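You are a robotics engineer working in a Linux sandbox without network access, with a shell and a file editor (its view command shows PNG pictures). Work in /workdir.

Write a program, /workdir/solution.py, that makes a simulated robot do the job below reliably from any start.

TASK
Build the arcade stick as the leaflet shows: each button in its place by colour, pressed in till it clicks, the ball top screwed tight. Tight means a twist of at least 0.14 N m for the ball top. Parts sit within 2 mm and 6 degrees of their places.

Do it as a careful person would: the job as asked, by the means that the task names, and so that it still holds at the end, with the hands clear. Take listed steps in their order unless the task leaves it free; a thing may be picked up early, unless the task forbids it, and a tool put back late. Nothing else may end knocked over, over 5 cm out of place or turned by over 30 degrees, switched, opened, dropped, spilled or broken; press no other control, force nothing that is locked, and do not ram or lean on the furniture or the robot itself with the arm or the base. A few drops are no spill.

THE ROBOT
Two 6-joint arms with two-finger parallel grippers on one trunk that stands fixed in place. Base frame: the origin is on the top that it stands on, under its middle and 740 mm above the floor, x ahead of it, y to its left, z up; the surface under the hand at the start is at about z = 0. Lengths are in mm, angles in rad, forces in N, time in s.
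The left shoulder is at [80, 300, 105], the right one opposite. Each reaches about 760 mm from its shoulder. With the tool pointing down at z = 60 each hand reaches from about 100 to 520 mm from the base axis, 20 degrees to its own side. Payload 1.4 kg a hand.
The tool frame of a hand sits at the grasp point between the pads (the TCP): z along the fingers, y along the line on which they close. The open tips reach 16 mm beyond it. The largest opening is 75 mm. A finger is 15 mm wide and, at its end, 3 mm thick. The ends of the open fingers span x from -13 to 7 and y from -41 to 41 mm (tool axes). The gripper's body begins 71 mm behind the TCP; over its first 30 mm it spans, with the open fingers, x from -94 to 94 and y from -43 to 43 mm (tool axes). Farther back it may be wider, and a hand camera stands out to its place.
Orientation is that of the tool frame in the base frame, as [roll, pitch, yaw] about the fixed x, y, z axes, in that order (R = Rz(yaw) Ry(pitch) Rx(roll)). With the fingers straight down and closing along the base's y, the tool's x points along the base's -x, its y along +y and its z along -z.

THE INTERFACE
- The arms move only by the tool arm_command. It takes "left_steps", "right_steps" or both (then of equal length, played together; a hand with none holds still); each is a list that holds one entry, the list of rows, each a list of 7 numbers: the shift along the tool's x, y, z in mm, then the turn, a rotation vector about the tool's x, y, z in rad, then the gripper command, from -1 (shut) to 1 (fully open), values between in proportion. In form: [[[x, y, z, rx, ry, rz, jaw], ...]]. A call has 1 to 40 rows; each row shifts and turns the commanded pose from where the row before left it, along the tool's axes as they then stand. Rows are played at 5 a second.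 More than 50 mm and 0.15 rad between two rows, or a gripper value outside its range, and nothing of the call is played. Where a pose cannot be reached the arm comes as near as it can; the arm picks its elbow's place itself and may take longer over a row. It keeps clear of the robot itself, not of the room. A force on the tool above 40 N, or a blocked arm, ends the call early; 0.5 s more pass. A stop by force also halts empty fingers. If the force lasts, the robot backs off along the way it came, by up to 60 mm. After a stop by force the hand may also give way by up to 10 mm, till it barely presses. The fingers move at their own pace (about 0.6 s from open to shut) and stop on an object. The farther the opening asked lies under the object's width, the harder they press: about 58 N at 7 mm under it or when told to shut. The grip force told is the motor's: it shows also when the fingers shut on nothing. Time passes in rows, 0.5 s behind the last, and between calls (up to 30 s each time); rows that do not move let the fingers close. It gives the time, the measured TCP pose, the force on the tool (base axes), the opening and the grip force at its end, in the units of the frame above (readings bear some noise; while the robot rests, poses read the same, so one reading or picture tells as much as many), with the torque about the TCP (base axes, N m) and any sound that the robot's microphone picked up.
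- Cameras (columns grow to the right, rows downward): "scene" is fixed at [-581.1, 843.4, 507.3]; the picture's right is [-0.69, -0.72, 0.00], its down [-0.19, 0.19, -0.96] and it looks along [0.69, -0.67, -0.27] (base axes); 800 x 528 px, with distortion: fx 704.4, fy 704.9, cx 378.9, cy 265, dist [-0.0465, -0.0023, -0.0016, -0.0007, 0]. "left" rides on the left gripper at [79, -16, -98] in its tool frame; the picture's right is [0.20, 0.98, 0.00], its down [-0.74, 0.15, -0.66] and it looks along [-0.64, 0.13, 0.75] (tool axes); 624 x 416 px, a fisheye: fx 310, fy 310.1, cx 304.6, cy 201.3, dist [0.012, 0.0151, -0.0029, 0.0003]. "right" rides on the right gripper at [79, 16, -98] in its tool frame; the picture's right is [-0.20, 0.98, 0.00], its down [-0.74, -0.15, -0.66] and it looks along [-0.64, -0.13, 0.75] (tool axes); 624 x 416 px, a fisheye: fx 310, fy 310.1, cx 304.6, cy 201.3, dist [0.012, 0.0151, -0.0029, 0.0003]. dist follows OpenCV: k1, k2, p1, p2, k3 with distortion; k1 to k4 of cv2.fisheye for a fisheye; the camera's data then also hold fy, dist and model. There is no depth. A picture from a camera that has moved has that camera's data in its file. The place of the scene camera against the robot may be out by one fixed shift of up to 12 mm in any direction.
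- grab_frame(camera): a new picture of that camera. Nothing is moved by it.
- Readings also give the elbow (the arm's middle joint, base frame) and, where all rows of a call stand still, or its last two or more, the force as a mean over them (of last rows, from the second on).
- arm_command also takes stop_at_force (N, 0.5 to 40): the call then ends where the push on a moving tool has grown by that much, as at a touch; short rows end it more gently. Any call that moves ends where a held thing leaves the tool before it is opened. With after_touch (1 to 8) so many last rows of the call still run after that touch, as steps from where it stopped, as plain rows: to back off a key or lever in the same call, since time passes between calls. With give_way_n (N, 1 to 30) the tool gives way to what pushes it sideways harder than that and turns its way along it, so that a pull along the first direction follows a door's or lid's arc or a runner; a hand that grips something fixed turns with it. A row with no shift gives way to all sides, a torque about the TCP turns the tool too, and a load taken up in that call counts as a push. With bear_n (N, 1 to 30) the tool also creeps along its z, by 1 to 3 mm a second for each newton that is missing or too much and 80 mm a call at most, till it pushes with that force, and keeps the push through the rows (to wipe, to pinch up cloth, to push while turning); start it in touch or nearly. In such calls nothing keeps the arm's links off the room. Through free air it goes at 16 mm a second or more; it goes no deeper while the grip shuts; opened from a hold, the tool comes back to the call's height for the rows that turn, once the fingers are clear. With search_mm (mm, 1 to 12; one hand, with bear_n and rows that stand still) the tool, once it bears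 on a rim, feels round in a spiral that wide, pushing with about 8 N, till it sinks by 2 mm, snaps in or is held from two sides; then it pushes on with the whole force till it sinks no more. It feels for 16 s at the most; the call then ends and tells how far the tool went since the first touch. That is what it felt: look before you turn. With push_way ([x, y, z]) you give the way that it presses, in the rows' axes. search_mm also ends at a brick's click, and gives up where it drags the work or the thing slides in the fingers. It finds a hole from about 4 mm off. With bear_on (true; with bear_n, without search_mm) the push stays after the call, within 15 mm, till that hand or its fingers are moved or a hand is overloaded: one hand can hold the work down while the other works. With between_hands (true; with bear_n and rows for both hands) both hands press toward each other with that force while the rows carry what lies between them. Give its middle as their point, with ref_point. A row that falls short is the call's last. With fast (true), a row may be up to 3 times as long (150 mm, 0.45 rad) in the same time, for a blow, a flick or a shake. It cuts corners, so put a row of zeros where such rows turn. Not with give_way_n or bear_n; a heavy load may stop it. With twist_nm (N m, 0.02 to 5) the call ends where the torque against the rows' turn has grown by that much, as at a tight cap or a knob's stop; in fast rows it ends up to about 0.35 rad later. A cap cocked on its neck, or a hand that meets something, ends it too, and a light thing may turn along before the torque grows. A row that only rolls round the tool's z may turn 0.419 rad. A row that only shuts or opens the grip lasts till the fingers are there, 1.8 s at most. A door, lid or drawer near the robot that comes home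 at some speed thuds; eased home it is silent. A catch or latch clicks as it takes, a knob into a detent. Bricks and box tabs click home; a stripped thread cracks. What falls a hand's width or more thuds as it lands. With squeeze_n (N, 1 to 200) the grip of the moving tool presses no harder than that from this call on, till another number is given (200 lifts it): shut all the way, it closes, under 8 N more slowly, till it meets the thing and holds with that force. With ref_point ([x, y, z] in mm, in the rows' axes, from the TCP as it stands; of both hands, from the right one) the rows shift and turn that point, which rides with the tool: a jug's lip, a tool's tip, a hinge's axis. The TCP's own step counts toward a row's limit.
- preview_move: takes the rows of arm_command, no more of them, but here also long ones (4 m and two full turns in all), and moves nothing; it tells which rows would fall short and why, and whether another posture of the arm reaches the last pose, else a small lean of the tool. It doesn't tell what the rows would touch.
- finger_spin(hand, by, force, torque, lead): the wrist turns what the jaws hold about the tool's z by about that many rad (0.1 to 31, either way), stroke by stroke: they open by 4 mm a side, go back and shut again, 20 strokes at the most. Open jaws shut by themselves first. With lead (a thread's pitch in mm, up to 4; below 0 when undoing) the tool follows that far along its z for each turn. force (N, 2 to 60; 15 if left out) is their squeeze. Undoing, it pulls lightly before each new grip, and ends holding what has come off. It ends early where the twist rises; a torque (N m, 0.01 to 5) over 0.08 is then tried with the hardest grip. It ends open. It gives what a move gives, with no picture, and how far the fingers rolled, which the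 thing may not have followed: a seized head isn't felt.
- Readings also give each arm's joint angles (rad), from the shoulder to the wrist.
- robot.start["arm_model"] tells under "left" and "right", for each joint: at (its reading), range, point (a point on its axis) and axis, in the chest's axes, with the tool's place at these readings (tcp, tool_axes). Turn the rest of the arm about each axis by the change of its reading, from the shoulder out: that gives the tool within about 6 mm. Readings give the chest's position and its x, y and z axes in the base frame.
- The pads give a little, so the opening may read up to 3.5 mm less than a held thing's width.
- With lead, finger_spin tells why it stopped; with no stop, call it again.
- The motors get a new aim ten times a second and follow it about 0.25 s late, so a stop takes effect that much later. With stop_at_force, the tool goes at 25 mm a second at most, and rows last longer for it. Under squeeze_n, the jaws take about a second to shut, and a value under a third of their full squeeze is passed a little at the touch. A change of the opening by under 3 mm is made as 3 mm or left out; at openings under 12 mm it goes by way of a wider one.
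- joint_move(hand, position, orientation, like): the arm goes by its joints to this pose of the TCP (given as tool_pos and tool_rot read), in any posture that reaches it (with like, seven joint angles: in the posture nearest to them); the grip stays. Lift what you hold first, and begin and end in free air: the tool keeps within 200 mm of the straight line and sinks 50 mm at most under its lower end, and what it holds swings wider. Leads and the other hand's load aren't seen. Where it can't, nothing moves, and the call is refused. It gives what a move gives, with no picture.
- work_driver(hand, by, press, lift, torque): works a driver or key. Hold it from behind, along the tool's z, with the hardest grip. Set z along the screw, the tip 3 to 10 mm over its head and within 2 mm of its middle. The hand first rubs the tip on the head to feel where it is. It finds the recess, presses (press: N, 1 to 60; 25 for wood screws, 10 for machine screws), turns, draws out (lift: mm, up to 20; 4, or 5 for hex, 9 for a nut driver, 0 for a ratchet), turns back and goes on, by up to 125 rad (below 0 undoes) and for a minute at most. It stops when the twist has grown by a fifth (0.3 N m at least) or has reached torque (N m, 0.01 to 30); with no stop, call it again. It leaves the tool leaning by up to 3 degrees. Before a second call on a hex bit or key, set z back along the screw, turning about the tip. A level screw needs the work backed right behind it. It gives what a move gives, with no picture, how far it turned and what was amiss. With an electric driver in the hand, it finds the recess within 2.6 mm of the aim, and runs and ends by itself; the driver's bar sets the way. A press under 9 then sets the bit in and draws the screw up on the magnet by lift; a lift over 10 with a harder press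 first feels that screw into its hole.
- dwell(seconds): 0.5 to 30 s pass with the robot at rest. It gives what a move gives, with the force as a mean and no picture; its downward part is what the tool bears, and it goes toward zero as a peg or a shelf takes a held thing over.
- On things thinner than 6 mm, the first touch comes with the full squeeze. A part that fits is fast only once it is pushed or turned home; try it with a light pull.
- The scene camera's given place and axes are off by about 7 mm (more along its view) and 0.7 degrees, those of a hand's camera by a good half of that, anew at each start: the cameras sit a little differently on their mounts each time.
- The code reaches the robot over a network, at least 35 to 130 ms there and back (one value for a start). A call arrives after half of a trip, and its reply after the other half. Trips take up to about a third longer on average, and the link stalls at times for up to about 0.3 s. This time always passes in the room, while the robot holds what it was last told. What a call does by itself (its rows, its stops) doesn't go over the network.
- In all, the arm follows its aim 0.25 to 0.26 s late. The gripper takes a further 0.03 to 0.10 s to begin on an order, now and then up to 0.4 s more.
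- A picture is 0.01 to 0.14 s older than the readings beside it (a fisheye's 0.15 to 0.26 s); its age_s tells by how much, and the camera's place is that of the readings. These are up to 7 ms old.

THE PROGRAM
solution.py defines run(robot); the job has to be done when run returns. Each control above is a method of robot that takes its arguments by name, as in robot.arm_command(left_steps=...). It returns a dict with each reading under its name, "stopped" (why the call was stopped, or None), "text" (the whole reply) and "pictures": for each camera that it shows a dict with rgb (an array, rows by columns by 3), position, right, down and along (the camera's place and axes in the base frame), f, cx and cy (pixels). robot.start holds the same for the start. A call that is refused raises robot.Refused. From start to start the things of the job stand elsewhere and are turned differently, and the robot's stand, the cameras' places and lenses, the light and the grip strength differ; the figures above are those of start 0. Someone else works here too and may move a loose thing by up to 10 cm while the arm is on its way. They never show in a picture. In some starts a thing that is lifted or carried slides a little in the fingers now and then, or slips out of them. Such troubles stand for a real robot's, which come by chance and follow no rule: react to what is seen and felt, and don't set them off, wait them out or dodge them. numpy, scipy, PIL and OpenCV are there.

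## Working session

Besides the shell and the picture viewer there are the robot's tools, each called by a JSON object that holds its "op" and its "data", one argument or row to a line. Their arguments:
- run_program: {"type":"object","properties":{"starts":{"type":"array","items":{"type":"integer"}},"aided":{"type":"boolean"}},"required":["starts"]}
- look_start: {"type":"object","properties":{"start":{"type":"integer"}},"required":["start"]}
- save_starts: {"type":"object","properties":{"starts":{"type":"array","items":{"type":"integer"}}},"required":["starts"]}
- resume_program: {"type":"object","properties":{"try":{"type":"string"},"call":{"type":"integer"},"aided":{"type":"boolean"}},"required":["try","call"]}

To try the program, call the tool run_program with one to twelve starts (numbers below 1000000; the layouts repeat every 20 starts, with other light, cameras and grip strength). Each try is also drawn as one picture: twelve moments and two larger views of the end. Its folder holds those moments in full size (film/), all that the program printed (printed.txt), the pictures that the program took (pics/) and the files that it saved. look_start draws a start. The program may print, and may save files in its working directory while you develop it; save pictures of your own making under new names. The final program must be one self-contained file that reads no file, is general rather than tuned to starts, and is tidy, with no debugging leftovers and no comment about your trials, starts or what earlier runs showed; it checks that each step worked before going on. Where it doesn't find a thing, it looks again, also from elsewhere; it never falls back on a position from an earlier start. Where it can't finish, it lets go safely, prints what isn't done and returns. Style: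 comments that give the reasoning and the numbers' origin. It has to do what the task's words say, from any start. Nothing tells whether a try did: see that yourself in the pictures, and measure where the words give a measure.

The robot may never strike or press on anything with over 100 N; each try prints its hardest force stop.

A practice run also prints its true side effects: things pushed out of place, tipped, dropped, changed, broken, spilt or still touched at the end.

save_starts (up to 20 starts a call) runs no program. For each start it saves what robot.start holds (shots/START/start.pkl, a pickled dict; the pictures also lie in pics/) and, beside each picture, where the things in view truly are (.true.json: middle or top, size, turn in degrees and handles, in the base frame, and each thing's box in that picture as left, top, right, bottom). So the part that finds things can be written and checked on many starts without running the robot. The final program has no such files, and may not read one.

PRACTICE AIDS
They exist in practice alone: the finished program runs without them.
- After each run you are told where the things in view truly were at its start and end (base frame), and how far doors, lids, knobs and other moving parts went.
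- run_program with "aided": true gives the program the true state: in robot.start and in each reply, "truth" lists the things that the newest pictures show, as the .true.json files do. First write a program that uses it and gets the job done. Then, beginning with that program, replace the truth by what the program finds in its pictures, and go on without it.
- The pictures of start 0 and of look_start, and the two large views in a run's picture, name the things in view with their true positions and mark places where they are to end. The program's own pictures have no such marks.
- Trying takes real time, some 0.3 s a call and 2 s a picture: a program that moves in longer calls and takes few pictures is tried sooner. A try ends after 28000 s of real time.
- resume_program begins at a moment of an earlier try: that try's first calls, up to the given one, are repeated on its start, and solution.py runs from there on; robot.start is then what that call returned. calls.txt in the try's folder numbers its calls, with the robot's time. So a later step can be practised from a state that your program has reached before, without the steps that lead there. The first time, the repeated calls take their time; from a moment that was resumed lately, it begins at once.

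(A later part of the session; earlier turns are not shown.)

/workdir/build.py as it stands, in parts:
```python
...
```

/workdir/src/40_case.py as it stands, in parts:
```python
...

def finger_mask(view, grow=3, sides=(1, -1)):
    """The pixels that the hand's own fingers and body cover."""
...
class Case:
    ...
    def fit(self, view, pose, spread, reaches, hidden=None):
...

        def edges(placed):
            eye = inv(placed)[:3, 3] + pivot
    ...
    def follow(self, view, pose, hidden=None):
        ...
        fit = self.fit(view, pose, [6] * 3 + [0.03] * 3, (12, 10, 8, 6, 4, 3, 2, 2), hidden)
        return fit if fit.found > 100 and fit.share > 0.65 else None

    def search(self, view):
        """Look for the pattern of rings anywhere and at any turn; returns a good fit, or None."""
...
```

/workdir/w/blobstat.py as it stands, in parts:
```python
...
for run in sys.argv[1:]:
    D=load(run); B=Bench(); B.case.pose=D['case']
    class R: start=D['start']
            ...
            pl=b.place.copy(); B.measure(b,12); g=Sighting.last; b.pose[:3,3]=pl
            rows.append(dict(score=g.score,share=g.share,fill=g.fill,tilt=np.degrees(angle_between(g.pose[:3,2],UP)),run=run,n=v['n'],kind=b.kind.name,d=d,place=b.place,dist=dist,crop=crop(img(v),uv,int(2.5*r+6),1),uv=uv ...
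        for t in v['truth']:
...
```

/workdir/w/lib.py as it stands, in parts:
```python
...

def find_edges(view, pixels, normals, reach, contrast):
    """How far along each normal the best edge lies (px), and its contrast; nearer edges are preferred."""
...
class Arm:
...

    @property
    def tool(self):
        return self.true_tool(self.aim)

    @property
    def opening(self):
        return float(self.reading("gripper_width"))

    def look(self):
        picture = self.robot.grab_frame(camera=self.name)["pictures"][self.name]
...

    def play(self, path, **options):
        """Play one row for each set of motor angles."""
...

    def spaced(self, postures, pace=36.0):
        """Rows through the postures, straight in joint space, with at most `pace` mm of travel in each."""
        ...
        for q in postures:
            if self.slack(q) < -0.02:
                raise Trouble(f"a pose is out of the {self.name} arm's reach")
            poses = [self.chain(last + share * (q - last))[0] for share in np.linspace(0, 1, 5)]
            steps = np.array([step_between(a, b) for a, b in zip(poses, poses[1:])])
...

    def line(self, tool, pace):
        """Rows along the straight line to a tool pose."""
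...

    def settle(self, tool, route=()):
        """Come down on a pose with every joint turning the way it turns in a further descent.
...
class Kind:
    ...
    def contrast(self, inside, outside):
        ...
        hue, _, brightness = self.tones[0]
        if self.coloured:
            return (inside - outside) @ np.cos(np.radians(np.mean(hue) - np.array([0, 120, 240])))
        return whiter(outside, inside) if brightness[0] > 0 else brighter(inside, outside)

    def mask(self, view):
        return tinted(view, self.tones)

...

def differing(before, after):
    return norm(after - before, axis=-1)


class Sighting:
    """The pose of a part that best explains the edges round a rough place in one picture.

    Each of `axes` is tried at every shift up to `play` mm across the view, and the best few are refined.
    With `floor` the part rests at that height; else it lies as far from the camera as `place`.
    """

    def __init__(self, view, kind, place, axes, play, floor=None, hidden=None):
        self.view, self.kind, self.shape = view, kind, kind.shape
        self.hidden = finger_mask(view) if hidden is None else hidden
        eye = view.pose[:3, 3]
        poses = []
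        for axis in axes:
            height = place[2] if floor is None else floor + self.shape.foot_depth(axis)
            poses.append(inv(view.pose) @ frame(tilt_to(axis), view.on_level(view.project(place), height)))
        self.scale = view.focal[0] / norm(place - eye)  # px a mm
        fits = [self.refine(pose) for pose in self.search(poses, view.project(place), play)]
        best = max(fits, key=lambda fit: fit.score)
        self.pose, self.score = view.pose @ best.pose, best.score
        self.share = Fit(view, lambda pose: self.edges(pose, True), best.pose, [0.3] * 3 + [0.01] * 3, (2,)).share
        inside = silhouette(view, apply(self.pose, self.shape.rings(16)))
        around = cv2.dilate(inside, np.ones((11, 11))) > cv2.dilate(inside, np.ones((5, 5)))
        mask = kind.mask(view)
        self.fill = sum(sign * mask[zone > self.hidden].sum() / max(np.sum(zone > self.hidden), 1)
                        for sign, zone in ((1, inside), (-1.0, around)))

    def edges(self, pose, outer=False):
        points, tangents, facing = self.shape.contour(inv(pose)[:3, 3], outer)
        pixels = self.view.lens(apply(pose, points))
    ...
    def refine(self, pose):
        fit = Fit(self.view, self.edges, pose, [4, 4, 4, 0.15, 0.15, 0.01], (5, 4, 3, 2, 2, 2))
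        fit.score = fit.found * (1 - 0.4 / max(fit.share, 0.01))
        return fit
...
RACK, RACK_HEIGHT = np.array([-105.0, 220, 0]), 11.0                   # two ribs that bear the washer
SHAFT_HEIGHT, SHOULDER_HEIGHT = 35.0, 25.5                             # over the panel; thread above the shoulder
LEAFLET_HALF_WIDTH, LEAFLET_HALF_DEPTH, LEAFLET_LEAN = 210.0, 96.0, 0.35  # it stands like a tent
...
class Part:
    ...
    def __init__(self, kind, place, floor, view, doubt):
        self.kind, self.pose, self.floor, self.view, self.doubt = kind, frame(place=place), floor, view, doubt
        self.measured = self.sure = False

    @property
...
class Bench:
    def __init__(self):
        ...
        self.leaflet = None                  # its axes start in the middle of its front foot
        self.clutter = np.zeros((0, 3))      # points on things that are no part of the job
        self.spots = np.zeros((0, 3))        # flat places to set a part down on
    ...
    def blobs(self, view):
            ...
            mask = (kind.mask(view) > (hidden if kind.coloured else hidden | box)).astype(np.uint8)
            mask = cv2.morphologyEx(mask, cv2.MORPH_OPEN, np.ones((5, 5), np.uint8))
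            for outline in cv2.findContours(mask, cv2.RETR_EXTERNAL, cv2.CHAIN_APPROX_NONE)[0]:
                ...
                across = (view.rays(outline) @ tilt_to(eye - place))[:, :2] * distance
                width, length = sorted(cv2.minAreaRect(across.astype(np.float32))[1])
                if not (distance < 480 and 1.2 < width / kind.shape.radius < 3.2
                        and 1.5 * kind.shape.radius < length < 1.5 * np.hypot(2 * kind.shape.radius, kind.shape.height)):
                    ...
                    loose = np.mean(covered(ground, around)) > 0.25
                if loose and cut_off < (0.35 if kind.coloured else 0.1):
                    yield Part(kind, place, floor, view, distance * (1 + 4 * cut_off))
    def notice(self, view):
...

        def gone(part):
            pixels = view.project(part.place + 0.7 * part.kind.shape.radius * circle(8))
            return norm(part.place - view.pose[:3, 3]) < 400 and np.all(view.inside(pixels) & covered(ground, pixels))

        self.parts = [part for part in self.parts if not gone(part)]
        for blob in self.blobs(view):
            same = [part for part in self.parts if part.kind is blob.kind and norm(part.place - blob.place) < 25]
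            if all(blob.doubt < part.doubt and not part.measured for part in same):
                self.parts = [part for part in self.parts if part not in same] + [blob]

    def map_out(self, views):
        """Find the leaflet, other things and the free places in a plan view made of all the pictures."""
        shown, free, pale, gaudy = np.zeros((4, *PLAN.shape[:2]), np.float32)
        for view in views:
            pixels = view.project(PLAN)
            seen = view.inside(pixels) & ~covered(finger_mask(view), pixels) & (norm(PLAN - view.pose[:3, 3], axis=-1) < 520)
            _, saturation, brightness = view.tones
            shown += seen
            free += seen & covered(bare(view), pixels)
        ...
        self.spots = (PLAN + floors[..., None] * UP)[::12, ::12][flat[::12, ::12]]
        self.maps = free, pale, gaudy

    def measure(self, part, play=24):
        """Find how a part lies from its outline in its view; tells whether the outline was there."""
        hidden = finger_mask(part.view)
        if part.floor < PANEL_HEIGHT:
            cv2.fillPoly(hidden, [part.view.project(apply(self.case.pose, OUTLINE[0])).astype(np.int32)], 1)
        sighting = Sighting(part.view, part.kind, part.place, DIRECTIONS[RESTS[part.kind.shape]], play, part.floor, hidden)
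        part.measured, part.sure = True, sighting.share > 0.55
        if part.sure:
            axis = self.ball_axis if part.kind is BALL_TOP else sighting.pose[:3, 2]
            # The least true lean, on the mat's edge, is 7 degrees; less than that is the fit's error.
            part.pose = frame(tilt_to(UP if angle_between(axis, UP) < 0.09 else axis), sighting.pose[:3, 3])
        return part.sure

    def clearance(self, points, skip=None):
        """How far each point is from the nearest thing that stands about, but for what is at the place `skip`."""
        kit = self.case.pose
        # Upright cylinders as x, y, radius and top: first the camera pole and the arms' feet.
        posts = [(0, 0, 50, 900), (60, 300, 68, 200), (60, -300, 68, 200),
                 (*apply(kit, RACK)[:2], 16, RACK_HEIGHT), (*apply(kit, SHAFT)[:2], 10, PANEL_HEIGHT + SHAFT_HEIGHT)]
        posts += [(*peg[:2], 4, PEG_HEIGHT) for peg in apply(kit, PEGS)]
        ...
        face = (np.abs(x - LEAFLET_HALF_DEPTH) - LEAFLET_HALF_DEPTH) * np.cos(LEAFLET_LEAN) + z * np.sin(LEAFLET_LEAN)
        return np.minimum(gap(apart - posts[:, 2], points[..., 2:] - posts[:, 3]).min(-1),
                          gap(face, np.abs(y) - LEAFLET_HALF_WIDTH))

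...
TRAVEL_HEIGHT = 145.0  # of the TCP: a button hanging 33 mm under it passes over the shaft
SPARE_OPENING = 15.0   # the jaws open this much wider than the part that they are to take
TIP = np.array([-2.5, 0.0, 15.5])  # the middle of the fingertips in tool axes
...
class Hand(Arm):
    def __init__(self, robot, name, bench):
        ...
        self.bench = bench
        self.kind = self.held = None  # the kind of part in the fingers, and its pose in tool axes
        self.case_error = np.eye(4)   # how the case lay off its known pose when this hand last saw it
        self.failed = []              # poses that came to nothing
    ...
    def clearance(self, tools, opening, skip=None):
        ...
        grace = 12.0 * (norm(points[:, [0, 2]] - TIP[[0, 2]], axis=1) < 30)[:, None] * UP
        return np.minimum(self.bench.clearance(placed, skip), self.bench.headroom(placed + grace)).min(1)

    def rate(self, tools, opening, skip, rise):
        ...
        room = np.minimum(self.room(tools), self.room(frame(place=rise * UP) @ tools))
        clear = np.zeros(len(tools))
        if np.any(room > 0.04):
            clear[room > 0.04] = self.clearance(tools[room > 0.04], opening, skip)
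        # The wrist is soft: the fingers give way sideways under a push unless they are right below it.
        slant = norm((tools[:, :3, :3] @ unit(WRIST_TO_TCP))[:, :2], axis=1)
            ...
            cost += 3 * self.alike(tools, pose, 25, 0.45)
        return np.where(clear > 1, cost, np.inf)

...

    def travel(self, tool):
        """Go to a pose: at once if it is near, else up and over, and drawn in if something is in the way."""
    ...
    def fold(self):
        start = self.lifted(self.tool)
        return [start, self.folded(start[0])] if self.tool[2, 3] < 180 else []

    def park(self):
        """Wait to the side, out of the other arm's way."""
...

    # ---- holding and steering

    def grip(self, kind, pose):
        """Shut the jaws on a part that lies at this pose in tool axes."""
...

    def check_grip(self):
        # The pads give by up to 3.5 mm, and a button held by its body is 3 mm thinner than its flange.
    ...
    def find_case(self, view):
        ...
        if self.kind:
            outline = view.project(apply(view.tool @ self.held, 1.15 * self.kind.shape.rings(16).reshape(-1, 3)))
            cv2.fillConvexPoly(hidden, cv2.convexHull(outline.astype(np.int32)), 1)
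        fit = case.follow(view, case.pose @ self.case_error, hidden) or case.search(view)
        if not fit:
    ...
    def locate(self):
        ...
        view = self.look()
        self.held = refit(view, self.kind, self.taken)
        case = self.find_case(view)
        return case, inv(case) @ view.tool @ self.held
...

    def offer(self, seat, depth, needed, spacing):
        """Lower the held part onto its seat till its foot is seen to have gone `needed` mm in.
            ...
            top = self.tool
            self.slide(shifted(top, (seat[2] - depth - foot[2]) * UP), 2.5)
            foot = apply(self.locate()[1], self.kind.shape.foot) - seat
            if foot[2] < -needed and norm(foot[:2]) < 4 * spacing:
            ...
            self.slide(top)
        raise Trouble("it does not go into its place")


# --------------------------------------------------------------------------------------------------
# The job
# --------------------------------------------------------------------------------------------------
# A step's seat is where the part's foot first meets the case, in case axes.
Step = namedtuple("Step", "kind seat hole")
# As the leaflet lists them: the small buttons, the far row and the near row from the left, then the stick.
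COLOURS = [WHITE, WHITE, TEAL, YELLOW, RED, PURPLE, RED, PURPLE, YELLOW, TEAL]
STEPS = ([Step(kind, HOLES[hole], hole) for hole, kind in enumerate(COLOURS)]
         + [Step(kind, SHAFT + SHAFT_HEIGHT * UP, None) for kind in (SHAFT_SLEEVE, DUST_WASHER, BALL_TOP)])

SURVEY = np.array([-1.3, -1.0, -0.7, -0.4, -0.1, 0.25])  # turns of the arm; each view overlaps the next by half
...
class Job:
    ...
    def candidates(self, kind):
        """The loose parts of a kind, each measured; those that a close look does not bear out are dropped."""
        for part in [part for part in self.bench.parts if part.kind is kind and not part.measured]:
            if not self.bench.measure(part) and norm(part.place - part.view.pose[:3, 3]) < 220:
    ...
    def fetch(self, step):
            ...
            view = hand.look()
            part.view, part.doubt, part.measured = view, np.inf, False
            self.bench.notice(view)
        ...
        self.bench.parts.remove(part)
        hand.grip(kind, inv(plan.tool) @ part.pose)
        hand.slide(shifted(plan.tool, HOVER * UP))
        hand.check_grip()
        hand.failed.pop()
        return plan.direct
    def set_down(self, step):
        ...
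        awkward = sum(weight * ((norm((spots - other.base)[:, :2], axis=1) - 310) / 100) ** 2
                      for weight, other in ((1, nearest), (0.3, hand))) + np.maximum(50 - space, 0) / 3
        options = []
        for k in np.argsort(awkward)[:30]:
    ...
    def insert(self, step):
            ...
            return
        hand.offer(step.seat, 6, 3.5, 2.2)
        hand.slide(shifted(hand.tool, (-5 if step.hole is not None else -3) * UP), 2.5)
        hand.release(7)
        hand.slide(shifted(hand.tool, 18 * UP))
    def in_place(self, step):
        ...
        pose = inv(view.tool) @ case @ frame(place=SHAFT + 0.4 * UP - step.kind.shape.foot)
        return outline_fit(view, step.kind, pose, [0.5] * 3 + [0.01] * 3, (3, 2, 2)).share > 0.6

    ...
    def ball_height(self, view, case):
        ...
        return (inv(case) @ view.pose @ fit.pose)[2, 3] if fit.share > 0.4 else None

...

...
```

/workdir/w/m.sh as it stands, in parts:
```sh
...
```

View /workdir/w/a.png

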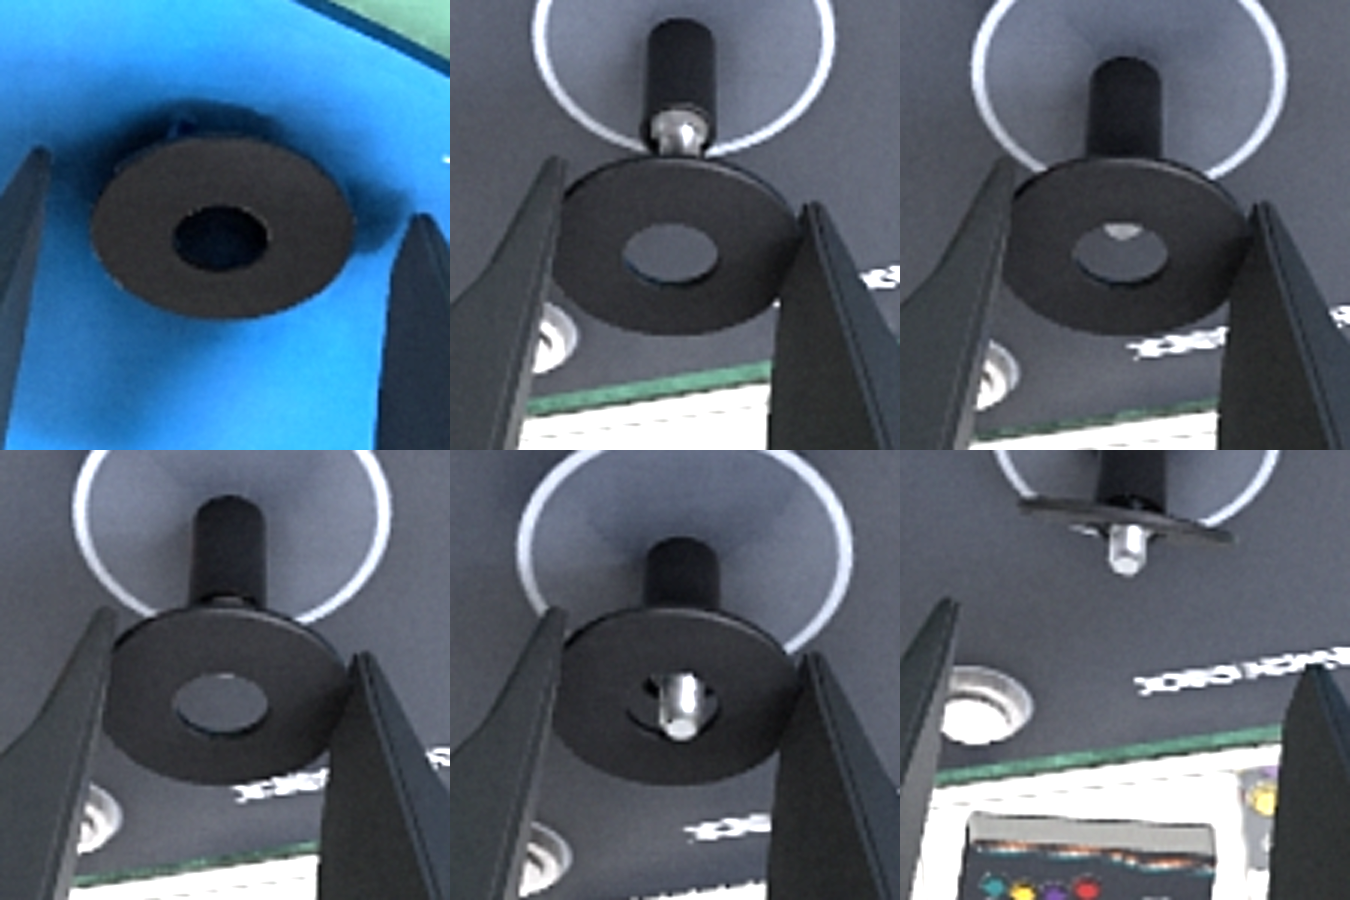

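```bash
cd /workdir && cat > w/ed.py <<'E'
import glob
def sub(tag,old,new,count=1):
    p=glob.glob(f'/workdir/src/{tag}*.py')[0]; s=open(p).read()
    assert old in s,(tag,old[:60]); open(p,'w').write(s.replace(old,new) if count==0 else s.replace(old,new,count))
def span(tag,a,b,new):
    p=glob.glob(f'/workdir/src/{tag}*.py')[0]; s=open(p).read()
    i=s.index(a); j=s.index(b,i+1) if b else len(s); open(p,'w').write(s[:i]+new+s[j:])
E
cd w; python3 - <<'E'
from ed import *
# ---- arm
span('30','    def play(self','    def spaced','''    def send(self, path, **options):
        """Play one row for each set of motor angles; returns why that ended early, or None."""
        commands = [self.aim + self.lead, *np.clip(np.array(path) + self.lead, *self.limits.T)]
        poses = [self.chain(q)[0] for q in commands]
        jaw = 2 * self.jaw / FULL_OPENING - 1
        rows = [[*map(float, step_between(a, b)), jaw] for a, b in zip(poses, poses[1:])]
        self.reply = self.robot.arm_command(**{f"{self.name}_steps": [rows]}, **options)
        self.snaps += "snap" in self.reply["text"] or "click" in self.reply["text"]
        reason = self.reply["stopped"] or ("out of reach" if "out of reach" in self.reply["text"] else None)
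        self.aim, self.lead = (self.read(), np.zeros(6)) if reason else (commands[-1] - self.lead, self.lead)
        return reason

    def play(self, path, **options):
        """Follow a path of any length. An arm that is stopped on it backs off along the way it came."""
        trail = np.array([self.aim, *path])
        for first in range(0, len(path), 40):
            reason = self.send(path[first:first + 40], **options)
            if reason:
                reached = np.argmin(norm(trail[:first + 41] - self.aim, axis=1))
                self.send(self.spaced(trail[max(reached - 2, 0):max(reached, 1)][::-1]))
                raise Trouble(f"the {self.name} arm stopped: {reason}")

''')
sub('30','''            if self.slack(q) < -0.02:
                raise Trouble(f"a pose is out of the {self.name} arm's reach")
''','''            if self.slack(q) < -0.05:
                raise Trouble(f"a pose is out of the {self.name} arm's reach")
''')
span('30','    def line(self','    def settle','''    def slide(self, tool, pace=10.0, wobble=0.0):
        """Go straight to a tool pose at `pace` mm a row, circling on the way by up to `wobble` mm."""
        start = self.tool
        step = step_between(start, tool)
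        count = int(max(norm(step[:3]), 330 * norm(step[3:])) / pace) + 1
        shortfall = self.aim - self.motors_for(start)
        path = [self.motors_for(shifted(start @ twist(share * step), wobble * np.sin(np.pi * share) * level(1.1 * k)))
                + shortfall for k, share in enumerate(np.linspace(0, 1, count + 1)[1:])]
        if min(map(self.slack, path)) < -0.03:
            raise Trouble(f"a line leaves the {self.name} arm's reach")
        self.play(path + path[-1:])  # a row more, since pictures are a fifth of a second old

''')
# ---- case
sub('40',"def finger_mask(view, grow=3, sides=(1, -1)):","def finger_mask(view, grow=3, sides=(1, -1)):")
sub('40',"return fit if fit.found > 100 and fit.share > 0.65 else None","return fit if fit.found > 80 and fit.share > 0.55 else None")
# ---- shapes
sub('50','''        if self.coloured:
            return (inside - outside) @ np.cos(np.radians(np.mean(hue) - np.array([0, 120, 240])))
        return whiter(outside, inside) if brightness[0] > 0 else brighter(inside, outside)
''','''        if self.coloured:
            way = np.cos(np.radians(np.mean(hue) - np.array([0, 120, 240])))
        else:
            way = np.full(3, 1 if brightness[0] > 0 else -1)
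        return differing(inside, outside) * ((inside - outside) @ way > 0)
''')
span('50','def differing','class Sighting','')
sub('20','def find_edges','''def differing(before, after):
    return norm(after - before, axis=-1)


def find_edges''')
span('50','class Sighting','    def edges','''class Sighting:
    """The pose of a part at rest on `floor` that best explains the edges round a rough place in one picture.

    Every way to rest is tried at every shift up to `play` cells across the view, and the best few are refined.
    `match` tells how much of its outline and of its colour is there: about 1.6 for the real thing.
    """

    def __init__(self, view, kind, place, floor, play, hidden):
        self.view, self.shape, self.hidden = view, kind.shape, hidden
        eye, middle = view.pose[:3, 3], view.project(place)
        self.scale = view.focal[0] / norm(place - eye)  # px a mm
        poses = [inv(view.pose) @ frame(tilt_to(axis), view.on_level(middle, floor + self.shape.foot_depth(axis)))
                 for axis in DIRECTIONS[RESTS[self.shape]]]
        best = max(map(self.refine, self.search(poses, middle, play)), key=lambda fit: fit.score)
        pose = view.pose @ best.pose

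        inside = silhouette(view, apply(pose, self.shape.rings(16)))
        around = cv2.dilate(inside, np.ones((11, 11))) > cv2.dilate(inside, np.ones((5, 5)))
        fill, spill = (cv2.mean(kind.mask(view), np.uint8(zone > hidden))[0] for zone in (inside, around))
        outline = Fit(view, lambda placed: self.edges(placed, outer=True), best.pose, [0.3] * 3 + [0.01] * 3, (2,))
        self.match = outline.share + fill - spill

        # Its size tells the distance to a quarter pixel of its radius, the floor to the arm's 2.5 mm.
        resting = view.on_level(view.project(pose[:3, 3]), floor + self.shape.foot_depth(pose[:3, 2]))
        doubt = norm(place - eye) * 0.25 / (self.scale * self.shape.radius)
        self.pose = shifted(pose, (resting - pose[:3, 3]) * doubt ** 2 / (doubt ** 2 + 2.5 ** 2))

''')
span('50','        fit.score = fit.found',None,'''        tilt = angle_between((self.view.pose @ fit.pose)[:3, 2], UP)
        fit.score = fit.found * (1 - 0.4 / max(fit.share, 0.01)) - 10 * np.sin(2 * tilt) ** 2  # few parts lean
        return fit


def outline_fit(view, kind, pose, spread, reaches, contrast=None):
    """Fit a part's outer outline near a pose in tool axes, which may be off by `spread` mm along its own axes."""
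    mount = inv(view.tool) @ view.pose
    # A finger hides something of what lies between the pads only from a camera that is on its outer side.
    hidden = finger_mask(view, 1, [np.sign(mount[1, 3])] if abs(mount[1, 3]) > view.opening / 2 + 5 else [])

    def edges(placed):
        points, tangents, facing = kind.shape.contour(inv(placed)[:3, 3], outer=True)
        use = ~covered(hidden, view.lens(apply(placed, points)))
        use &= np.abs(apply(mount @ placed, points)[:, 1]) < view.opening / 2  # the rest sinks into the pads
        return points[use], tangents[use], facing[use], contrast or kind.contrast

    fit = Fit(view, edges, inv(mount) @ pose, [*spread, 0.003, 0.003, 0.003], reaches)
    fit.held = mount @ fit.pose
    return fit
''')
# ---- bench
sub('60',"SHAFT_HEIGHT, SHOULDER_HEIGHT = 35.0, 25.5                             # over the panel; thread above the shoulder","SHAFT_HEIGHT, THREAD_LENGTH = 35.0, 9.5                                # the thread is its thinner top end")
sub('60',"        self.measured = self.sure = False\n","        self.match = None  # of its sighting, once it is measured\n")
sub('60','''    @property
    def place(self):
        return self.pose[:3, 3]
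''','''    @property
    def place(self):
        return self.pose[:3, 3]

    @property
    def sure(self):
        """Nothing else has the coloured parts' colours, but shadows and corners may look like the others."""
        return self.match > (0.9 if self.kind.coloured else 1.2)
''')
sub('60',"        self.clutter = np.zeros","        self.table = None                    # its middle and half size; there may be a wall at any side\n        self.clutter = np.zeros")
sub('60','''                if loose and cut_off < (0.35 if kind.coloured else 0.1):''','''                if loose and cut_off < (0.35 if kind.coloured else 0.1) and self.inset(place) > 12:''')
span('60','        def gone(part)','    def map_out','''        def gone(part):
            pixels = view.project(part.place + np.vstack([4 * circle(4), 11 * circle(10)]))
            return norm(part.place - view.pose[:3, 3]) < 400 and np.all(view.inside(pixels) & covered(ground, pixels))

        def ghost(part):
            """The dark or pale side of another part."""
            return not part.kind.coloured and any(norm((other.place - part.place)[:2]) < 21 for other in self.parts
                                                  if KINDS.index(other.kind) < KINDS.index(part.kind))

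        self.parts = [part for part in self.parts if not gone(part)]
        for blob in self.blobs(view):
            same = [part for part in self.parts if part.kind is blob.kind and norm(part.place - blob.place) < 25]
            if all(blob.doubt < 0.9 * part.doubt for part in same) and not ghost(blob):
                if blob.kind.coloured or self.measure(blob):
                    self.parts = [part for part in self.parts if part not in same] + [blob]
        self.parts = [part for part in self.parts if not ghost(part)]

''')
sub('60','''        self.maps = free, pale, gaudy
''','''        table = PLAN[wide(free > 0.5, 10)][:, :2]
        self.table = (table.max(0) + table.min(0)) / 2, np.ptp(table, axis=0) / 2 + 10
''')
span('60','    def measure(self','    def clearance','''    def measure(self, part, play=24):
        """Find how a part lies from its outline in its view; tells whether it was there."""
        hidden = finger_mask(part.view)
        if part.floor < PANEL_HEIGHT:
            hidden |= silhouette(part.view, apply(self.case.pose, OUTLINE[0]))
        sighting = Sighting(part.view, part.kind, part.place, part.floor, play, hidden)
        part.match = sighting.match
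        if part.sure:
            axis = self.ball_axis if part.kind is BALL_TOP else sighting.pose[:3, 2]
            # The least true lean, on the mat's edge, is 7 degrees; less than that is the fit's error.
            part.pose = frame(tilt_to(UP if angle_between(axis, UP) < 0.09 else axis), sighting.pose[:3, 3])
        return part.sure

    def inset(self, points):
        """How far each point lies inside the table's far edge and its sides."""
        middle, half = self.table
        return np.minimum(middle[0] + half[0] - points[..., 0], half[1] - np.abs(points[..., 1] - middle[1]))

''')
sub('60','''        return np.minimum(gap(apart - posts[:, 2], points[..., 2:] - posts[:, 3]).min(-1),
                          gap(face, np.abs(y) - LEAFLET_HALF_WIDTH))''','''        return np.min([gap(apart - posts[:, 2], points[..., 2:] - posts[:, 3]).min(-1),
                       gap(face, np.abs(y) - LEAFLET_HALF_WIDTH), self.inset(points)], 0)''')
# ---- hand
sub('70','''        return np.minimum(self.bench.clearance(placed, skip), self.bench.headroom(placed + grace)).min(1)
''','''        hand = np.minimum(self.bench.clearance(placed, skip), self.bench.headroom(placed + grace)).min(1)
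        # The sideways wrist joint's motor does not roll with the hand; it stands out by 95 mm along its axis.
        motor = 60 * level(np.pi + self.solve(tools)[:, 5]) - WRIST_TO_TCP
        return np.minimum(hand, self.bench.clearance(carried(tools, motor[:, None]))[:, 0] - 40)
''')
sub('70','''        self.kind = self.held = None  # the kind of part in the fingers, and its pose in tool axes
''','''        self.kind = None              # of the part in the fingers
        self.taken = self.held = None  # its pose in tool axes when it was gripped, and when it was last seen
''')
span('70','    def travel(self','    # ---- holding','''    def route(self, end):
        """Postures that lead up and over to a high one: straight, or drawn in if something is in the way."""
        start = self.lifted(self.tool)
        inward = [self.folded(self.side * min(self.side * motors[0], PARKING_TURN)) for motors in (start, end)]
        tried = []
        for route in ([start, end], [start, self.folded(start[0]), self.folded(end[0]), end], [start, *inward, end]):
            passed = [self.true_tool(motors) for a, b in zip(route, route[1:]) for motors in np.linspace(a, b, 20)]
            clear = self.clearance(np.array(passed), max(self.jaw, self.opening))
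            if clear.min() > min(14, clear[0] - 2, clear[-1] - 2):
                return route
            tried.append((clear.min(), route))
        return max(tried, key=lambda entry: entry[0])[1]

    def travel(self, tool):
        near = self.alike(frame(tool[:3, :3], np.r_[tool[:2, 3], self.tool[2, 3]]), self.tool, 12, 0.25)
        self.parked = False
        self.settle(tool, [] if near else self.route(self.lifted(tool)))

    def park(self):
        """Wait to the side, out of the other arm's way."""
        if not self.parked:
            self.play(self.spaced(self.route(self.folded(PARKING_TURN * self.side))))
            self.parked = True

    def survey(self, turns):
        """Views straight down from 300 mm, as the arm swings from the middle of the table to its own side."""
        for turn in turns:
            posture = np.array([self.side * turn, 0.08, 1.35, 1.48, 0.35 * self.side, -1.4 * self.side])
            if self.tool[2, 3] < 180:
                self.play(self.spaced(self.route(self.folded(posture[0]))))
            self.jaw, self.parked = 0, False  # shut fingers hide less
            self.play(self.spaced([posture] * 3))
            self.take_reading()
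            yield self.look()

''')
sub('70','''        start = self.lifted(self.tool)
        inward''','''        start = self.lifted(self.tool)
        if self.bench.table is None:  # nothing is known yet, and the hands are where they started
            return [start, self.folded(start[0]), end]
        inward''')
sub('70',"SPARE_OPENING = 15.0 ","PARKING_TURN = 0.3     # outward; farther, and the right wrist comes near the wall\nSPARE_OPENING = 15.0 ")
span('70','    def grip(self','    def check_grip','''    def pick_up(self, kind, pose):
        """Shut the jaws on a part that lies at this pose in tool axes, and lift it."""
        self.set_jaw(0, kind.squeeze)
        self.kind, self.held = kind, gripped(pose)
        self.check_grip()
        self.slide(shifted(self.tool, HOVER * UP))
        self.check_grip()
        # The pads may have pushed it along the floor. That is the one way left open, since one picture
        # tells little along the line of sight.
        lying = abs((self.tool @ pose)[2, 2]) < 0.7
        spread = (0.25, 0.1, 3) if lying else (3, 0.1, 0.25)
        self.taken = self.held = outline_fit(self.look(), kind, self.held, spread, (6, 4, 3, 2, 2), differing).held

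''')
sub('70','''            outline = view.project(apply(view.tool @ self.held, 1.15 * self.kind.shape.rings(16).reshape(-1, 3)))
            cv2.fillConvexPoly(hidden, cv2.convexHull(outline.astype(np.int32)), 1)
''','''            hidden |= silhouette(view, apply(view.tool @ self.held, 1.15 * self.kind.shape.rings(16)))
''')
sub('70',"        self.held = refit(view, self.kind, self.taken)\n","""        # Its weight or a touch may have slid it down or up between the pads.
        self.held = outline_fit(view, self.kind, self.taken, (0.15, 0.5, 3), (5, 4, 3, 2, 2)).held
""")
# ---- job
span('80','        for part in [part for part in self.bench.parts if part.kind is kind and not','    def search','''        for part in [part for part in self.bench.parts if part.kind is kind and part.match is None]:
            if not self.bench.measure(part) and norm(part.place - part.view.pose[:3, 3]) < 220:
                self.bench.parts.remove(part)
        return [part for part in self.bench.parts if part.kind is kind]

''')
sub('80',"part.view, part.doubt, part.measured = view, np.inf, False","part.view, part.doubt, part.match = view, np.inf, None")
sub('80','''        hand.grip(kind, inv(plan.tool) @ part.pose)
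        hand.slide(shifted(plan.tool, HOVER * UP))
        hand.check_grip()
''','''        hand.pick_up(kind, inv(hand.tool) @ part.pose)
''')
sub('80','''        hand.offer(step.seat, 6, 3.5, 2.2)
        hand.slide(shifted(hand.tool, (-5 if step.hole is not None else -3) * UP), 2.5)
''','''        if kind is DUST_WASHER:
            hand.offer(step.seat, THREAD_LENGTH + 9, THREAD_LENGTH + 5.5, 1.5, 2.5)
        elif kind is SHAFT_SLEEVE:
            hand.offer(step.seat, 5, 2.8, 1.8)
            hand.slide(shifted(hand.tool, -8 * UP), 1, 1.5)
        else:
            hand.offer(step.seat, 6, 3.5, 2.2)
            hand.slide(shifted(hand.tool, -5 * UP), 2.5)
''')
sub('70',"def offer(self, seat, depth, needed, spacing):","def offer(self, seat, depth, needed, spacing, wobble=0.0):")
sub('70',"self.slide(shifted(top, (seat[2] - depth - foot[2]) * UP), 2.5)\n","""bottom = shifted(top, (seat[2] - depth - foot[2]) * UP)
            if wobble:
                self.slide(shifted(bottom, 9 * UP), 2.5)
            self.slide(bottom, 0.6 if wobble else 2.5, wobble)
""")
sub('80',"outline_fit(view, step.kind, pose, [0.5] * 3 + [0.01] * 3, (3, 2, 2))","outline_fit(view, step.kind, pose, [0.5] * 3, (3, 2, 2))")
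sub('80',"[0.1, 0.1, 5, 0.01, 0.01, 0.01]","[0.1, 0.1, 5]")
s=open('trace.py').read()
s=s.replace("{g.score:.0f} {g.share:.2f}","{g.match:.2f}").replace("_wrap(Hand,'grip',lambda s,r,*a:log(' grip',s.opening,","_wrap(Hand,'pick_up',lambda s,r,k,p:log(' grip',s.opening,'moved',_r(step_between(gripped(p),s.held)[:3]),round(outline_fit.last.share,2),")
s=s.replace("    log(f' meas v{v.n}","    if r or 'notice' not in [f.name for f in _tb.extract_stack()]: log(f' meas {part.kind.name[:5]} v{v.n}")
open('trace.py','w').write(s)
open('shaft.py','w').write("STEPS[:]=STEPS[10:]\n")
E
cd ..; python3 build.py trace shaft; sh w/m.sh 1; sh w/sh.sh m1 case 50
```

```text
MOCK 1 undone [('washer', None), ('teal', None), ('yellow', None), ('red', None), ('purple', None), ('red', None), ('purple', None), ('yellow', None), ('teal', None), ('white', None), ('white', None)] sim 381s pics 53 cpu 20s
59 case [344.2 -13.3 56] leaflet [178.3 -0.9 -56] 0.0 true [275. 0. -56.] clutter 63 spots 383
59 left [-2 3 8 -51 36 18 0 0 1 1 1 0] [-8.8 0.6 -1] [4 3]
59 right [-10 -10 3 -10 51 40 0 0 0 0 3 0] [8.8 -0.6 -1] [6 9]
59 parts 13 [('dust w' 240 207.0) ('teal b' 358 184.0) ('teal b' 426 175.0) ('white ' 398 240.0) ('red bu' 271 309.0) ('purple' 481 311.0) ('shaft ' 381 276.0) ('purple' 
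59 ===== shaft sleeve None t 90.4
60 travel L [378 280 60] pitch 0.40 roll 0.00 j6 -1.0 slack 0.61
62 meas shaft v62 d154 True 1.84 [382 275 17] tilt 1/0 err [1 -0.4 -0.4]
64 meas shaft v64 d132 True 1.88 [381 276 17] tilt 3/0 err [0.1 -0.7 0.4]
67 grip 12.1 moved [0.2 0 -0.1] 0.91 [-0.1 0 11.2] [-0.39 0 -0.92] F [0 0 0]
67 insert
67 travel L [337 78 125] pitch 0.40 roll 0.00 j6 -0.1 slack 0.56
69 loc 0.65 foot [-0.4 0.1 10.4] slid [0 0 -0.1] tilt 0/0 err [0 0.1 0.1] Fz 0.0
71 loc 0.65 foot [0.1 -0.2 5.3] slid [0 0 -0.1] tilt 0/0 err [-0.1 0.1 0.1] Fz 0.0
73 loc 0.59 foot [0.9 0 -4.1] slid [0 0 0] tilt 0/0 err [-0.1 -0.1 0.2] Fz 0.0
76 travel L [335 80 129] pitch 0.30 roll 0.00 j6 -0.1 slack 0.41
78 in_place True [-4. 88. 13.]
78 ===== dust washer None t 116.8
78 travel L [235 208 56] pitch 0.30 roll 0.00 j6 0.2 slack 0.66
80 meas dust v80 d156 True 1.74 [240 207 12] tilt 0/0 err [0 -0.4 -0.5]
82 meas dust v82 d136 True 1.76 [241 207 11] tilt 0/0 err [0.6 -0.3 -0.5]
85 grip 37.9 moved [0 0 -0.2] 0.89 [-2.4 0 13.6] [-0.3 0 -0.96] F [0 0 0]
85 insert
85 travel L [336 79 115] pitch 0.30 roll -0.00 j6 -0.1 slack 0.47
87 loc 0.71 foot [0.2 -0.3 11.1] slid [0 0 -0.1] tilt 0/0 err [0.5 0.1 -0.4] Fz 0.0
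89 loc 0.74 foot [0.5 -0.1 4.8] slid [0.1 0.1 -0.1] tilt 0/0 err [0.6 0.1 -0.3] Fz 0.0
92 loc 0.78 foot [-0.2 0.4 -18.9] slid [0 0.1 -0.1] tilt 0/0 err [0.5 0.1 -0.3] Fz 0.0
94 travel L [336 79 130] pitch 0.30 roll 0.00 j6 -0.1 slack 0.41
96 in_place True [-4.3 88.8 0.8]
96 ===== ball top None t 139.8
96 meas ball v37 d333 True 1.85 [363 -203 21] tilt 1/0 err [0.4 0.1 0.3]
97 travel R [363 -206 55] pitch 0.30 roll 0.00 j6 1.2 slack 0.54
99 meas ball v99 d150 True 1.70 [363 -203 21] tilt 3/0 err [0.4 0.1 0]
101 meas ball v101 d130 True 1.33 [363 -203 21] tilt 1/0 err [0.5 0.4 0.2]
104 grip 34.6 moved [0.5 0 -0.1] 0.81 [-3 0 2.8] [-0.3 0 -0.96] F [0 0 0]
104 insert
104 travel R [339 71 121] pitch 0.30 roll -0.00 j6 0.1 slack 0.28
106 loc 0.81 foot [-0.1 -0.1 11.1] slid [0 0 0] tilt 0/0 err [0.1 -0.1 -0.1] Fz 0.0
108 loc 0.81 foot [-0.3 -0.7 5] slid [0 0 0] tilt 0/0 err [0.1 0 -0.1] Fz 0.0
110 loc 0.81 foot [0.3 -0.3 5.2] slid [0 0 0] tilt 0/0 err [0 0 0] Fz 0.0
112 loc 0.81 foot [0.2 -0.4 -2.6] slid [0 0 0] tilt 0/0 err [0.1 0 -0.1] Fz 3.4
113 screw
114 travel L [338 77 120] pitch 0.30 roll 0.00 j6 -0.1 slack 0.44
116 ball 49.1 0.99 [-4. 88. 49.] Mz [0]
142 ball 47.3 0.99 [-4. 88. 47.3] Mz [(0.05) (0.05) (0.05) (0.05) (0.05) (0.05)]
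167 ball 45.5 1.0 [-4. 88. 45.6] Mz [(0.05) (0.05) (0.05) (0.05) (0.05) (0.05)]
192 ball 43.8 1.0 [-4. 88. 43.9] Mz [(0.05) (0.05) (0.05) (0.05) (0.05) (0.05)]
209 END 380.6
```

```bash
cd /workdir/w; sed -i 's/<8 and f\[2\]>20: up=(35-(2.5 if p.c==.ball. else 9.5)/<8 and f[2]>8: up=(35-(2.5 if p.c=="ball" else 25)/' mock.py; python3 - <<'E'
from ed import *
span('80','    def screw(self','    def recover','''    def screw(self, step):
        """Screw the ball down stroke by stroke, with a grip so light that it slips before the thread strips."""
        reach = frame(place=BALL.overlap * UP - TIP)
        options = [(*hand.placing(BALL_TOP, inv(pitch @ reach), step.seat), hand)
                   for hand in self.hands for pitch in PITCHES[PITCHES[:, 2, 2] < -0.8]]
        _, tool, hand = min(options, key=lambda option: option[0])
        self.use(hand).jaw = 2 * BALL.radius + SPARE_OPENING
        hand.travel(shifted(tool, 15 * UP))
        grasp, idle = frame(tool[:3, :3]) @ reach, None
        for _ in range(12):  # the thread takes six turns: 21 to 36 strokes, as the wrist's range allows
            view = hand.look()
            case = hand.find_case(view)
            height = self.ball_height(view, case)
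            if height is None:
                raise Trouble("the ball has left the shaft")
            if idle is None:
                middle = frame(place=apply(case, SHAFT + (BALL_LOOSE + BALL_HOME) / 2 * UP))
                arc = [middle @ frame(rot(turn * UP)) @ grasp for turn in np.linspace(0.9, -0.9, 16)]
                arc = [hand.motors_for(tool) for tool in arc if hand.room(tool) > 0.02]
                hand.settle(middle @ grasp)
                idle = hand.stroke(arc, None)
                self.arc, self.idle = arc, idle
            for _ in range(6):
                if hand.stroke(arc, 12) - idle > 0.1 and hand.stroke(arc, 20) - idle > 0.2:
                    return
        raise Trouble("the ball does not get tight")

''')
sub('70','''        raise Trouble("it does not go into its place")
''','''        raise Trouble("it does not go into its place")

    def stroke(self, arc, squeeze):
        """Swing back along the postures of an arc, grip, swing forward and open; returns the twist felt."""
        here, wide = np.argmin(norm(arc - self.aim, axis=1)), self.jaw
        self.play(self.spaced(arc[here::-1], 45))
        if squeeze:
            self.set_jaw(0, squeeze)
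        self.play(arc)
        felt = self.reading("moment")[2]
        self.set_jaw(wide)
        return felt
''')
s=open('trace.py').read()
i=s.index("_wrap(Job,'ball_height'"); j=s.index('\n',i)
s=s[:i]+"""_TW=[]
_wrap(Hand,'stroke',lambda s,r,arc,q:_TW.append(f'{q}:{r:.2f}' if q!=12 else f'{r*100:.0f}'))
def _tw(): t=' '.join(_TW); _TW.clear(); return t
_wrap(Job,'ball_height',lambda s,r,*a:log('  ball',r and round(r,1),round(outline_fit.last.share,2),_truth(s.robot,'ball',SHAFT)[0],'Mz',_tw()))
_wrap(Job,'screw',lambda s,r,*a:log('  tight',_tw()))"""+s[j:]
open('trace.py','w').write(s)
open('strip.py','w').write("""def _strip(s,r,*a):
    for q in (8,12,16,20,26,32,40,50,200): s.hand.stroke(s.arc,q); log(' strip',_tw(),[c[3][s.hand.name+'_grasp_force'] for c in s.robot.calls[-2:-1]],_truth(s.robot,'ball',SHAFT)[0])
_wrap(Job,'screw',_strip)
""")
E
cd ..; python3 build.py trace shaft strip; sh w/m.sh 14; sh w/sh.sh m14 case 150 | grep -v loc
```

```text
shaft sleeve: none is to be seen where a hand can take it
shaft sleeve: held as it is, it cannot be brought to its place
MOCK 14 undone [('teal', None), ('yellow', None), ('red', None), ('purple', None), ('red', None), ('purple', None), ('yellow', None), ('teal', None), ('white', None), ('white', None)] sim 639s pics 113 cpu 30s
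59 case [295.1 -16.9 56] leaflet [177.4 -1.4 -56] 1.0 true [275. 0. -56.] clutter 60 spots 386
59 left [8 -17 -22 -114 -14 51 0 0 -1 -1 14 0] [-2.5 3.2 -1.1] [3 -2]
59 right [-12 -9 29 14 -10 14 0 0 1 -2 4 0] [2.5 -3.2 -3.3] [-2 -7]
59 parts 12 [('dust w' 189 203.0) ('teal b' 318 201.0) ('teal b' 440 193.0) ('red bu' 264 248.0) ('purple' 429 284.0) ('white ' 341 301.0) ('yellow' 218 -315.0) ('purple'
59 ===== shaft sleeve None t 91.6
59 SEARCH
110 TROUBLE in fetch none is to be seen where a hand can take it
110 recover
122 SEARCH
162 meas shaft v162 d462 True 1.47 [139 229 9] tilt 74/90 err [-1.7 2.5 3.4]
173 travel L [144 227 53] pitch -0.40 roll 0.00 j6 0.1 slack 0.15
175 meas shaft v175 d173 True 1.80 [138 231 6] tilt 88/90 err [-0.4 -0.4 -0.1]
175 travel L [143 231 52] pitch -0.41 roll 0.00 j6 0.2 slack 0.16
177 meas shaft v177 d172 True 1.79 [138 231 6] tilt 89/90 err [-0.4 -0.6 -0.4]
179 meas shaft v179 d140 True 1.84 [138 231 6] tilt 89/90 err [-0.1 -0.6 0.3]
182 grip 12.1 moved [0 0 -0.1] 0.9 [-0.4 0 14.8] [0.93 0 0.36] F [0 0 0]
182 insert
182 TROUBLE in insert held as it is it cannot be brought to its place
182 recover
182 set_down
182 travel L [67 -80 53] pitch -0.54 roll -0.00 j6 1.1 slack 0.18
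187 meas shaft v187 d175 True 1.78 [60 -81 6] tilt 91/90 err [0.2 -0.2 -0.4]
187 travel L [286 76 130] pitch 0.30 roll 0.00 j6 -0.1 slack 0.37
189 in_place False [-235.5 -62.9 -49.8]
189 travel L [66 -81 52] pitch -0.50 roll 0.00 j6 1.2 slack 0.20
191 meas shaft v191 d173 True 1.79 [60 -81 6] tilt 90/90 err [0.3 0.1 -0.1]
193 meas shaft v193 d141 True 1.81 [59 -80 6] tilt 90/90 err [-0.5 0.5 -0.1]
196 grip 12.1 moved [0 0 -0.1] 0.96 [-0.2 0 15.8] [-0.89 0 -0.46] F [0 0 0]
196 insert
196 travel L [281 81 121] pitch 1.10 roll 0.00 j6 -0.1 slack 0.42
205 travel L [286 75 129] pitch 0.30 roll 0.00 j6 -0.1 slack 0.37
207 in_place True [-4. 88. 13.]
207 ===== dust washer None t 289.4
207 travel L [184 203 56] pitch 0.30 roll 0.00 j6 0.6 slack 0.46
209 meas dust v209 d162 True 1.74 [190 202 11] tilt 0/0 err [0.3 -0.6 -1]
211 meas dust v211 d140 True 1.74 [190 202 12] tilt 0/0 err [0.6 -1.1 -0.3]
214 grip 37.9 moved [-0.3 0 -0.2] 0.86 [-1.7 0 13.2] [-0.3 0 -0.95] F [0 0 0]
214 insert
214 travel L [287 74 115] pitch 0.30 roll 0.00 j6 -0.1 slack 0.43
225 travel L [286 76 130] pitch 0.30 roll 0.00 j6 -0.1 slack 0.37
227 in_place True [-4. 88. 1.2]
227 ===== ball top None t 315.8
227 meas ball v35 d339 True 1.85 [316 -207 21] tilt 2/0 err [0.1 -0.2 0.4]
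228 travel R [316 -210 55] pitch 0.30 roll 0.00 j6 1.2 slack 0.58
230 meas ball v230 d154 True 1.73 [316 -206 21] tilt 1/0 err [0.5 -0.4 -0.1]
232 meas ball v232 d133 True 1.38 [316 -207 21] tilt 1/0 err [0.2 -0.5 -0.4]
235 grip 34.6 moved [0.5 0 -0.1] 0.81 [-2.4 0 3.1] [-0.3 0 -0.96] F [0 0 0]
235 insert
235 travel R [289 68 122] pitch 0.30 roll -0.00 j6 0.0 slack 0.37
242 screw
242 travel R [290 69 124] pitch 0.30 roll 0.00 j6 0.0 slack 0.36
244 ball 48.9 1.0 [-4. 88. 49.] Mz 
273 ball 47.2 1.0 [-4. 88. 47.3] Mz None:0.00 5 5 5 5 5 5
298 ball 45.5 1.0 [-4. 88. 45.6] Mz 5 5 5 5 5 5
323 ball 43.9 1.0 [-4. 88. 43.9] Mz 5 5 5 5 5 5
339 tight 5 5 24 20:0.37
343 strip 8:0.18 [0] [-4. 88. 43.]
347 strip 24 [0] [-4. 88. 43.]
351 strip 16:0.31 [0] [-4. 88. 43.]
355 strip 20:0.37 [0] [-4. 88. 43.]
359 strip 26:0.47 [0] [-4. 88. 43.]
363 strip 32:0.56 [0] [-4. 88. 43.]
367 strip 40:0.69 [0] [-4. 88. 43.]
371 strip 50:0.85 [0] [-4. 88. 43.]
375 strip 200:3.25 [0] [-4. 88. 43.]
376 END 638.8
```

```bash
cd /workdir/w; python3 - <<'E'
from ed import *
sub('60',"mask = cv2.morphologyEx(mask, cv2.MORPH_OPEN, np.ones((5, 5), np.uint8))","mask = cv2.morphologyEx(mask, cv2.MORPH_OPEN, cv2.getStructuringElement(cv2.MORPH_ELLIPSE, (5, 5)))")
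sub('60',"width, length = sorted(cv2.minAreaRect(across.astype(np.float32))[1])","""# Blur takes a pixel or two off each side of a patch.
                width, length = np.sort(cv2.minAreaRect(across.astype(np.float32))[1]) + 3 * distance / view.focal[0]""")
sub('60',"1.2 < width / kind.shape.radius < 3.2","1.2 < width / kind.shape.radius < 3.6")
sub('70','''        clear = np.zeros(len(tools))
        if np.any(room > 0.04):
            clear[room > 0.04] = self.clearance(tools[room > 0.04], opening, skip)
''','''        # A plan made with empty fingers keeps a reserve, for the part is never held quite as planned.
        least_room, least_clear = (0.0, -1) if self.kind else (0.05, 1.5)
        clear, reached = np.full(len(tools), -np.inf), room > least_room
        if reached.any():
            clear[reached] = self.clearance(tools[reached], opening, skip)
''')
sub('70',"return np.where(clear > 1, cost, np.inf)","return np.where(clear > least_clear, cost, np.inf)")
sub('80',"+ np.maximum(50 - space, 0) / 3","+ np.maximum(50 - space, 0) / 3\n        awkward += np.maximum(140 - spots[:, 0], 0) / 30")
E
cd ..; python3 build.py trace shaft strip; sh w/m.sh 14; sh w/sh.sh m14 "== shaft" 16; cd w; sed -i "s/score=g.score,share=g.share,fill=g.fill/score=g.match*10,share=g.match,fill=0/; s/B.case.pose=D\['case'\]/B.case.pose=D['case']; B.table=(np.array([350,B.case.pose[1,3]]),np.array([380,620]))/" blobstat.py; sh bs.sh | grep -A2 "^[sdw]"
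```

```text
shaft sleeve: the panel is not to be seen
shaft sleeve: held as it is, it cannot be brought to its place
shaft sleeve: held as it is, it cannot be brought to its place
shaft sleeve: held as it is, it cannot be brought to its place
shaft sleeve: held as it is, it cannot be brought to its place
shaft sleeve: held as it is, it cannot be brought to its place
Stopped: too many tries. Not done: shaft sleeve, dust washer, ball top.
MOCK 14 undone [('sleeve', None), ('washer', None), ('teal', None), ('yellow', None), ('red', None), ('purple', None), ('red', None), ('purple', None), ('yellow', None), ('teal', None), ('white', None), ('white', None), ('ball', None)] sim 420s pics 102 cpu 32s
59 ===== shaft sleeve None t 91.6
59 SEARCH
100 meas shaft v100 d463 True 1.35 [139 229 8] tilt 83/90 err [-1.4 1.6 1.7]
111 travel L [144 229 52] pitch -0.29 roll 0.00 j6 0.3 slack 0.20
113 meas shaft v113 d170 True 1.78 [137 231 7] tilt 90/90 err [-0.6 -0.6 0.6]
113 travel L [144 230 52] pitch -0.47 roll 0.00 j6 0.2 slack 0.14
115 meas shaft v115 d173 True 1.79 [138 231 6] tilt 89/90 err [-0.5 -0.6 -0.2]
117 meas shaft v117 d141 True 1.82 [138 231 6] tilt 89/90 err [0 -0.7 -0.4]
120 grip 12.1 moved [-0.1 0 0.9] 0.98 [0 0 15.6] [0.93 0 0.36] F [0 0 0]
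120 insert
120 TROUBLE in insert held as it is it cannot be brought to its place
120 recover
120 set_down
120 travel L [448 378 54] pitch -0.54 roll -0.00 j6 1.2 slack 0.24
125 meas white v125 d216 True 1.88 [340 299 20] tilt 9/0 err [-2.1 1.6 -0.4]
125 meas shaft v125 d175 True 1.80 [449 370 6] tilt 87/90 err [-1.8 0.5 0.3]
dust washer miss 28
   True 76 [13.47 14.22 15.33] [1.35 1.42 1.53] [0. 0. 0.]
   False 6 [ 8.99 15.96 16.86] [0.9  1.6  1.69] [0. 0. 0.]
--
shaft sleeve miss 18
   True 92 [12.79 14.01 15.71] [1.28 1.4  1.57] [0. 0. 0.]
   False 251 [ 7.9  12.24 17.66] [0.79 1.22 1.77] [0. 0. 0.]
--
white button miss 4
   True 86 [12.44 13.76 16.24] [1.24 1.38 1.62] [0. 0. 0.]
   False 49 [10.59 12.59 13.32] [1.06 1.26 1.33] [0. 0. 0.]
```

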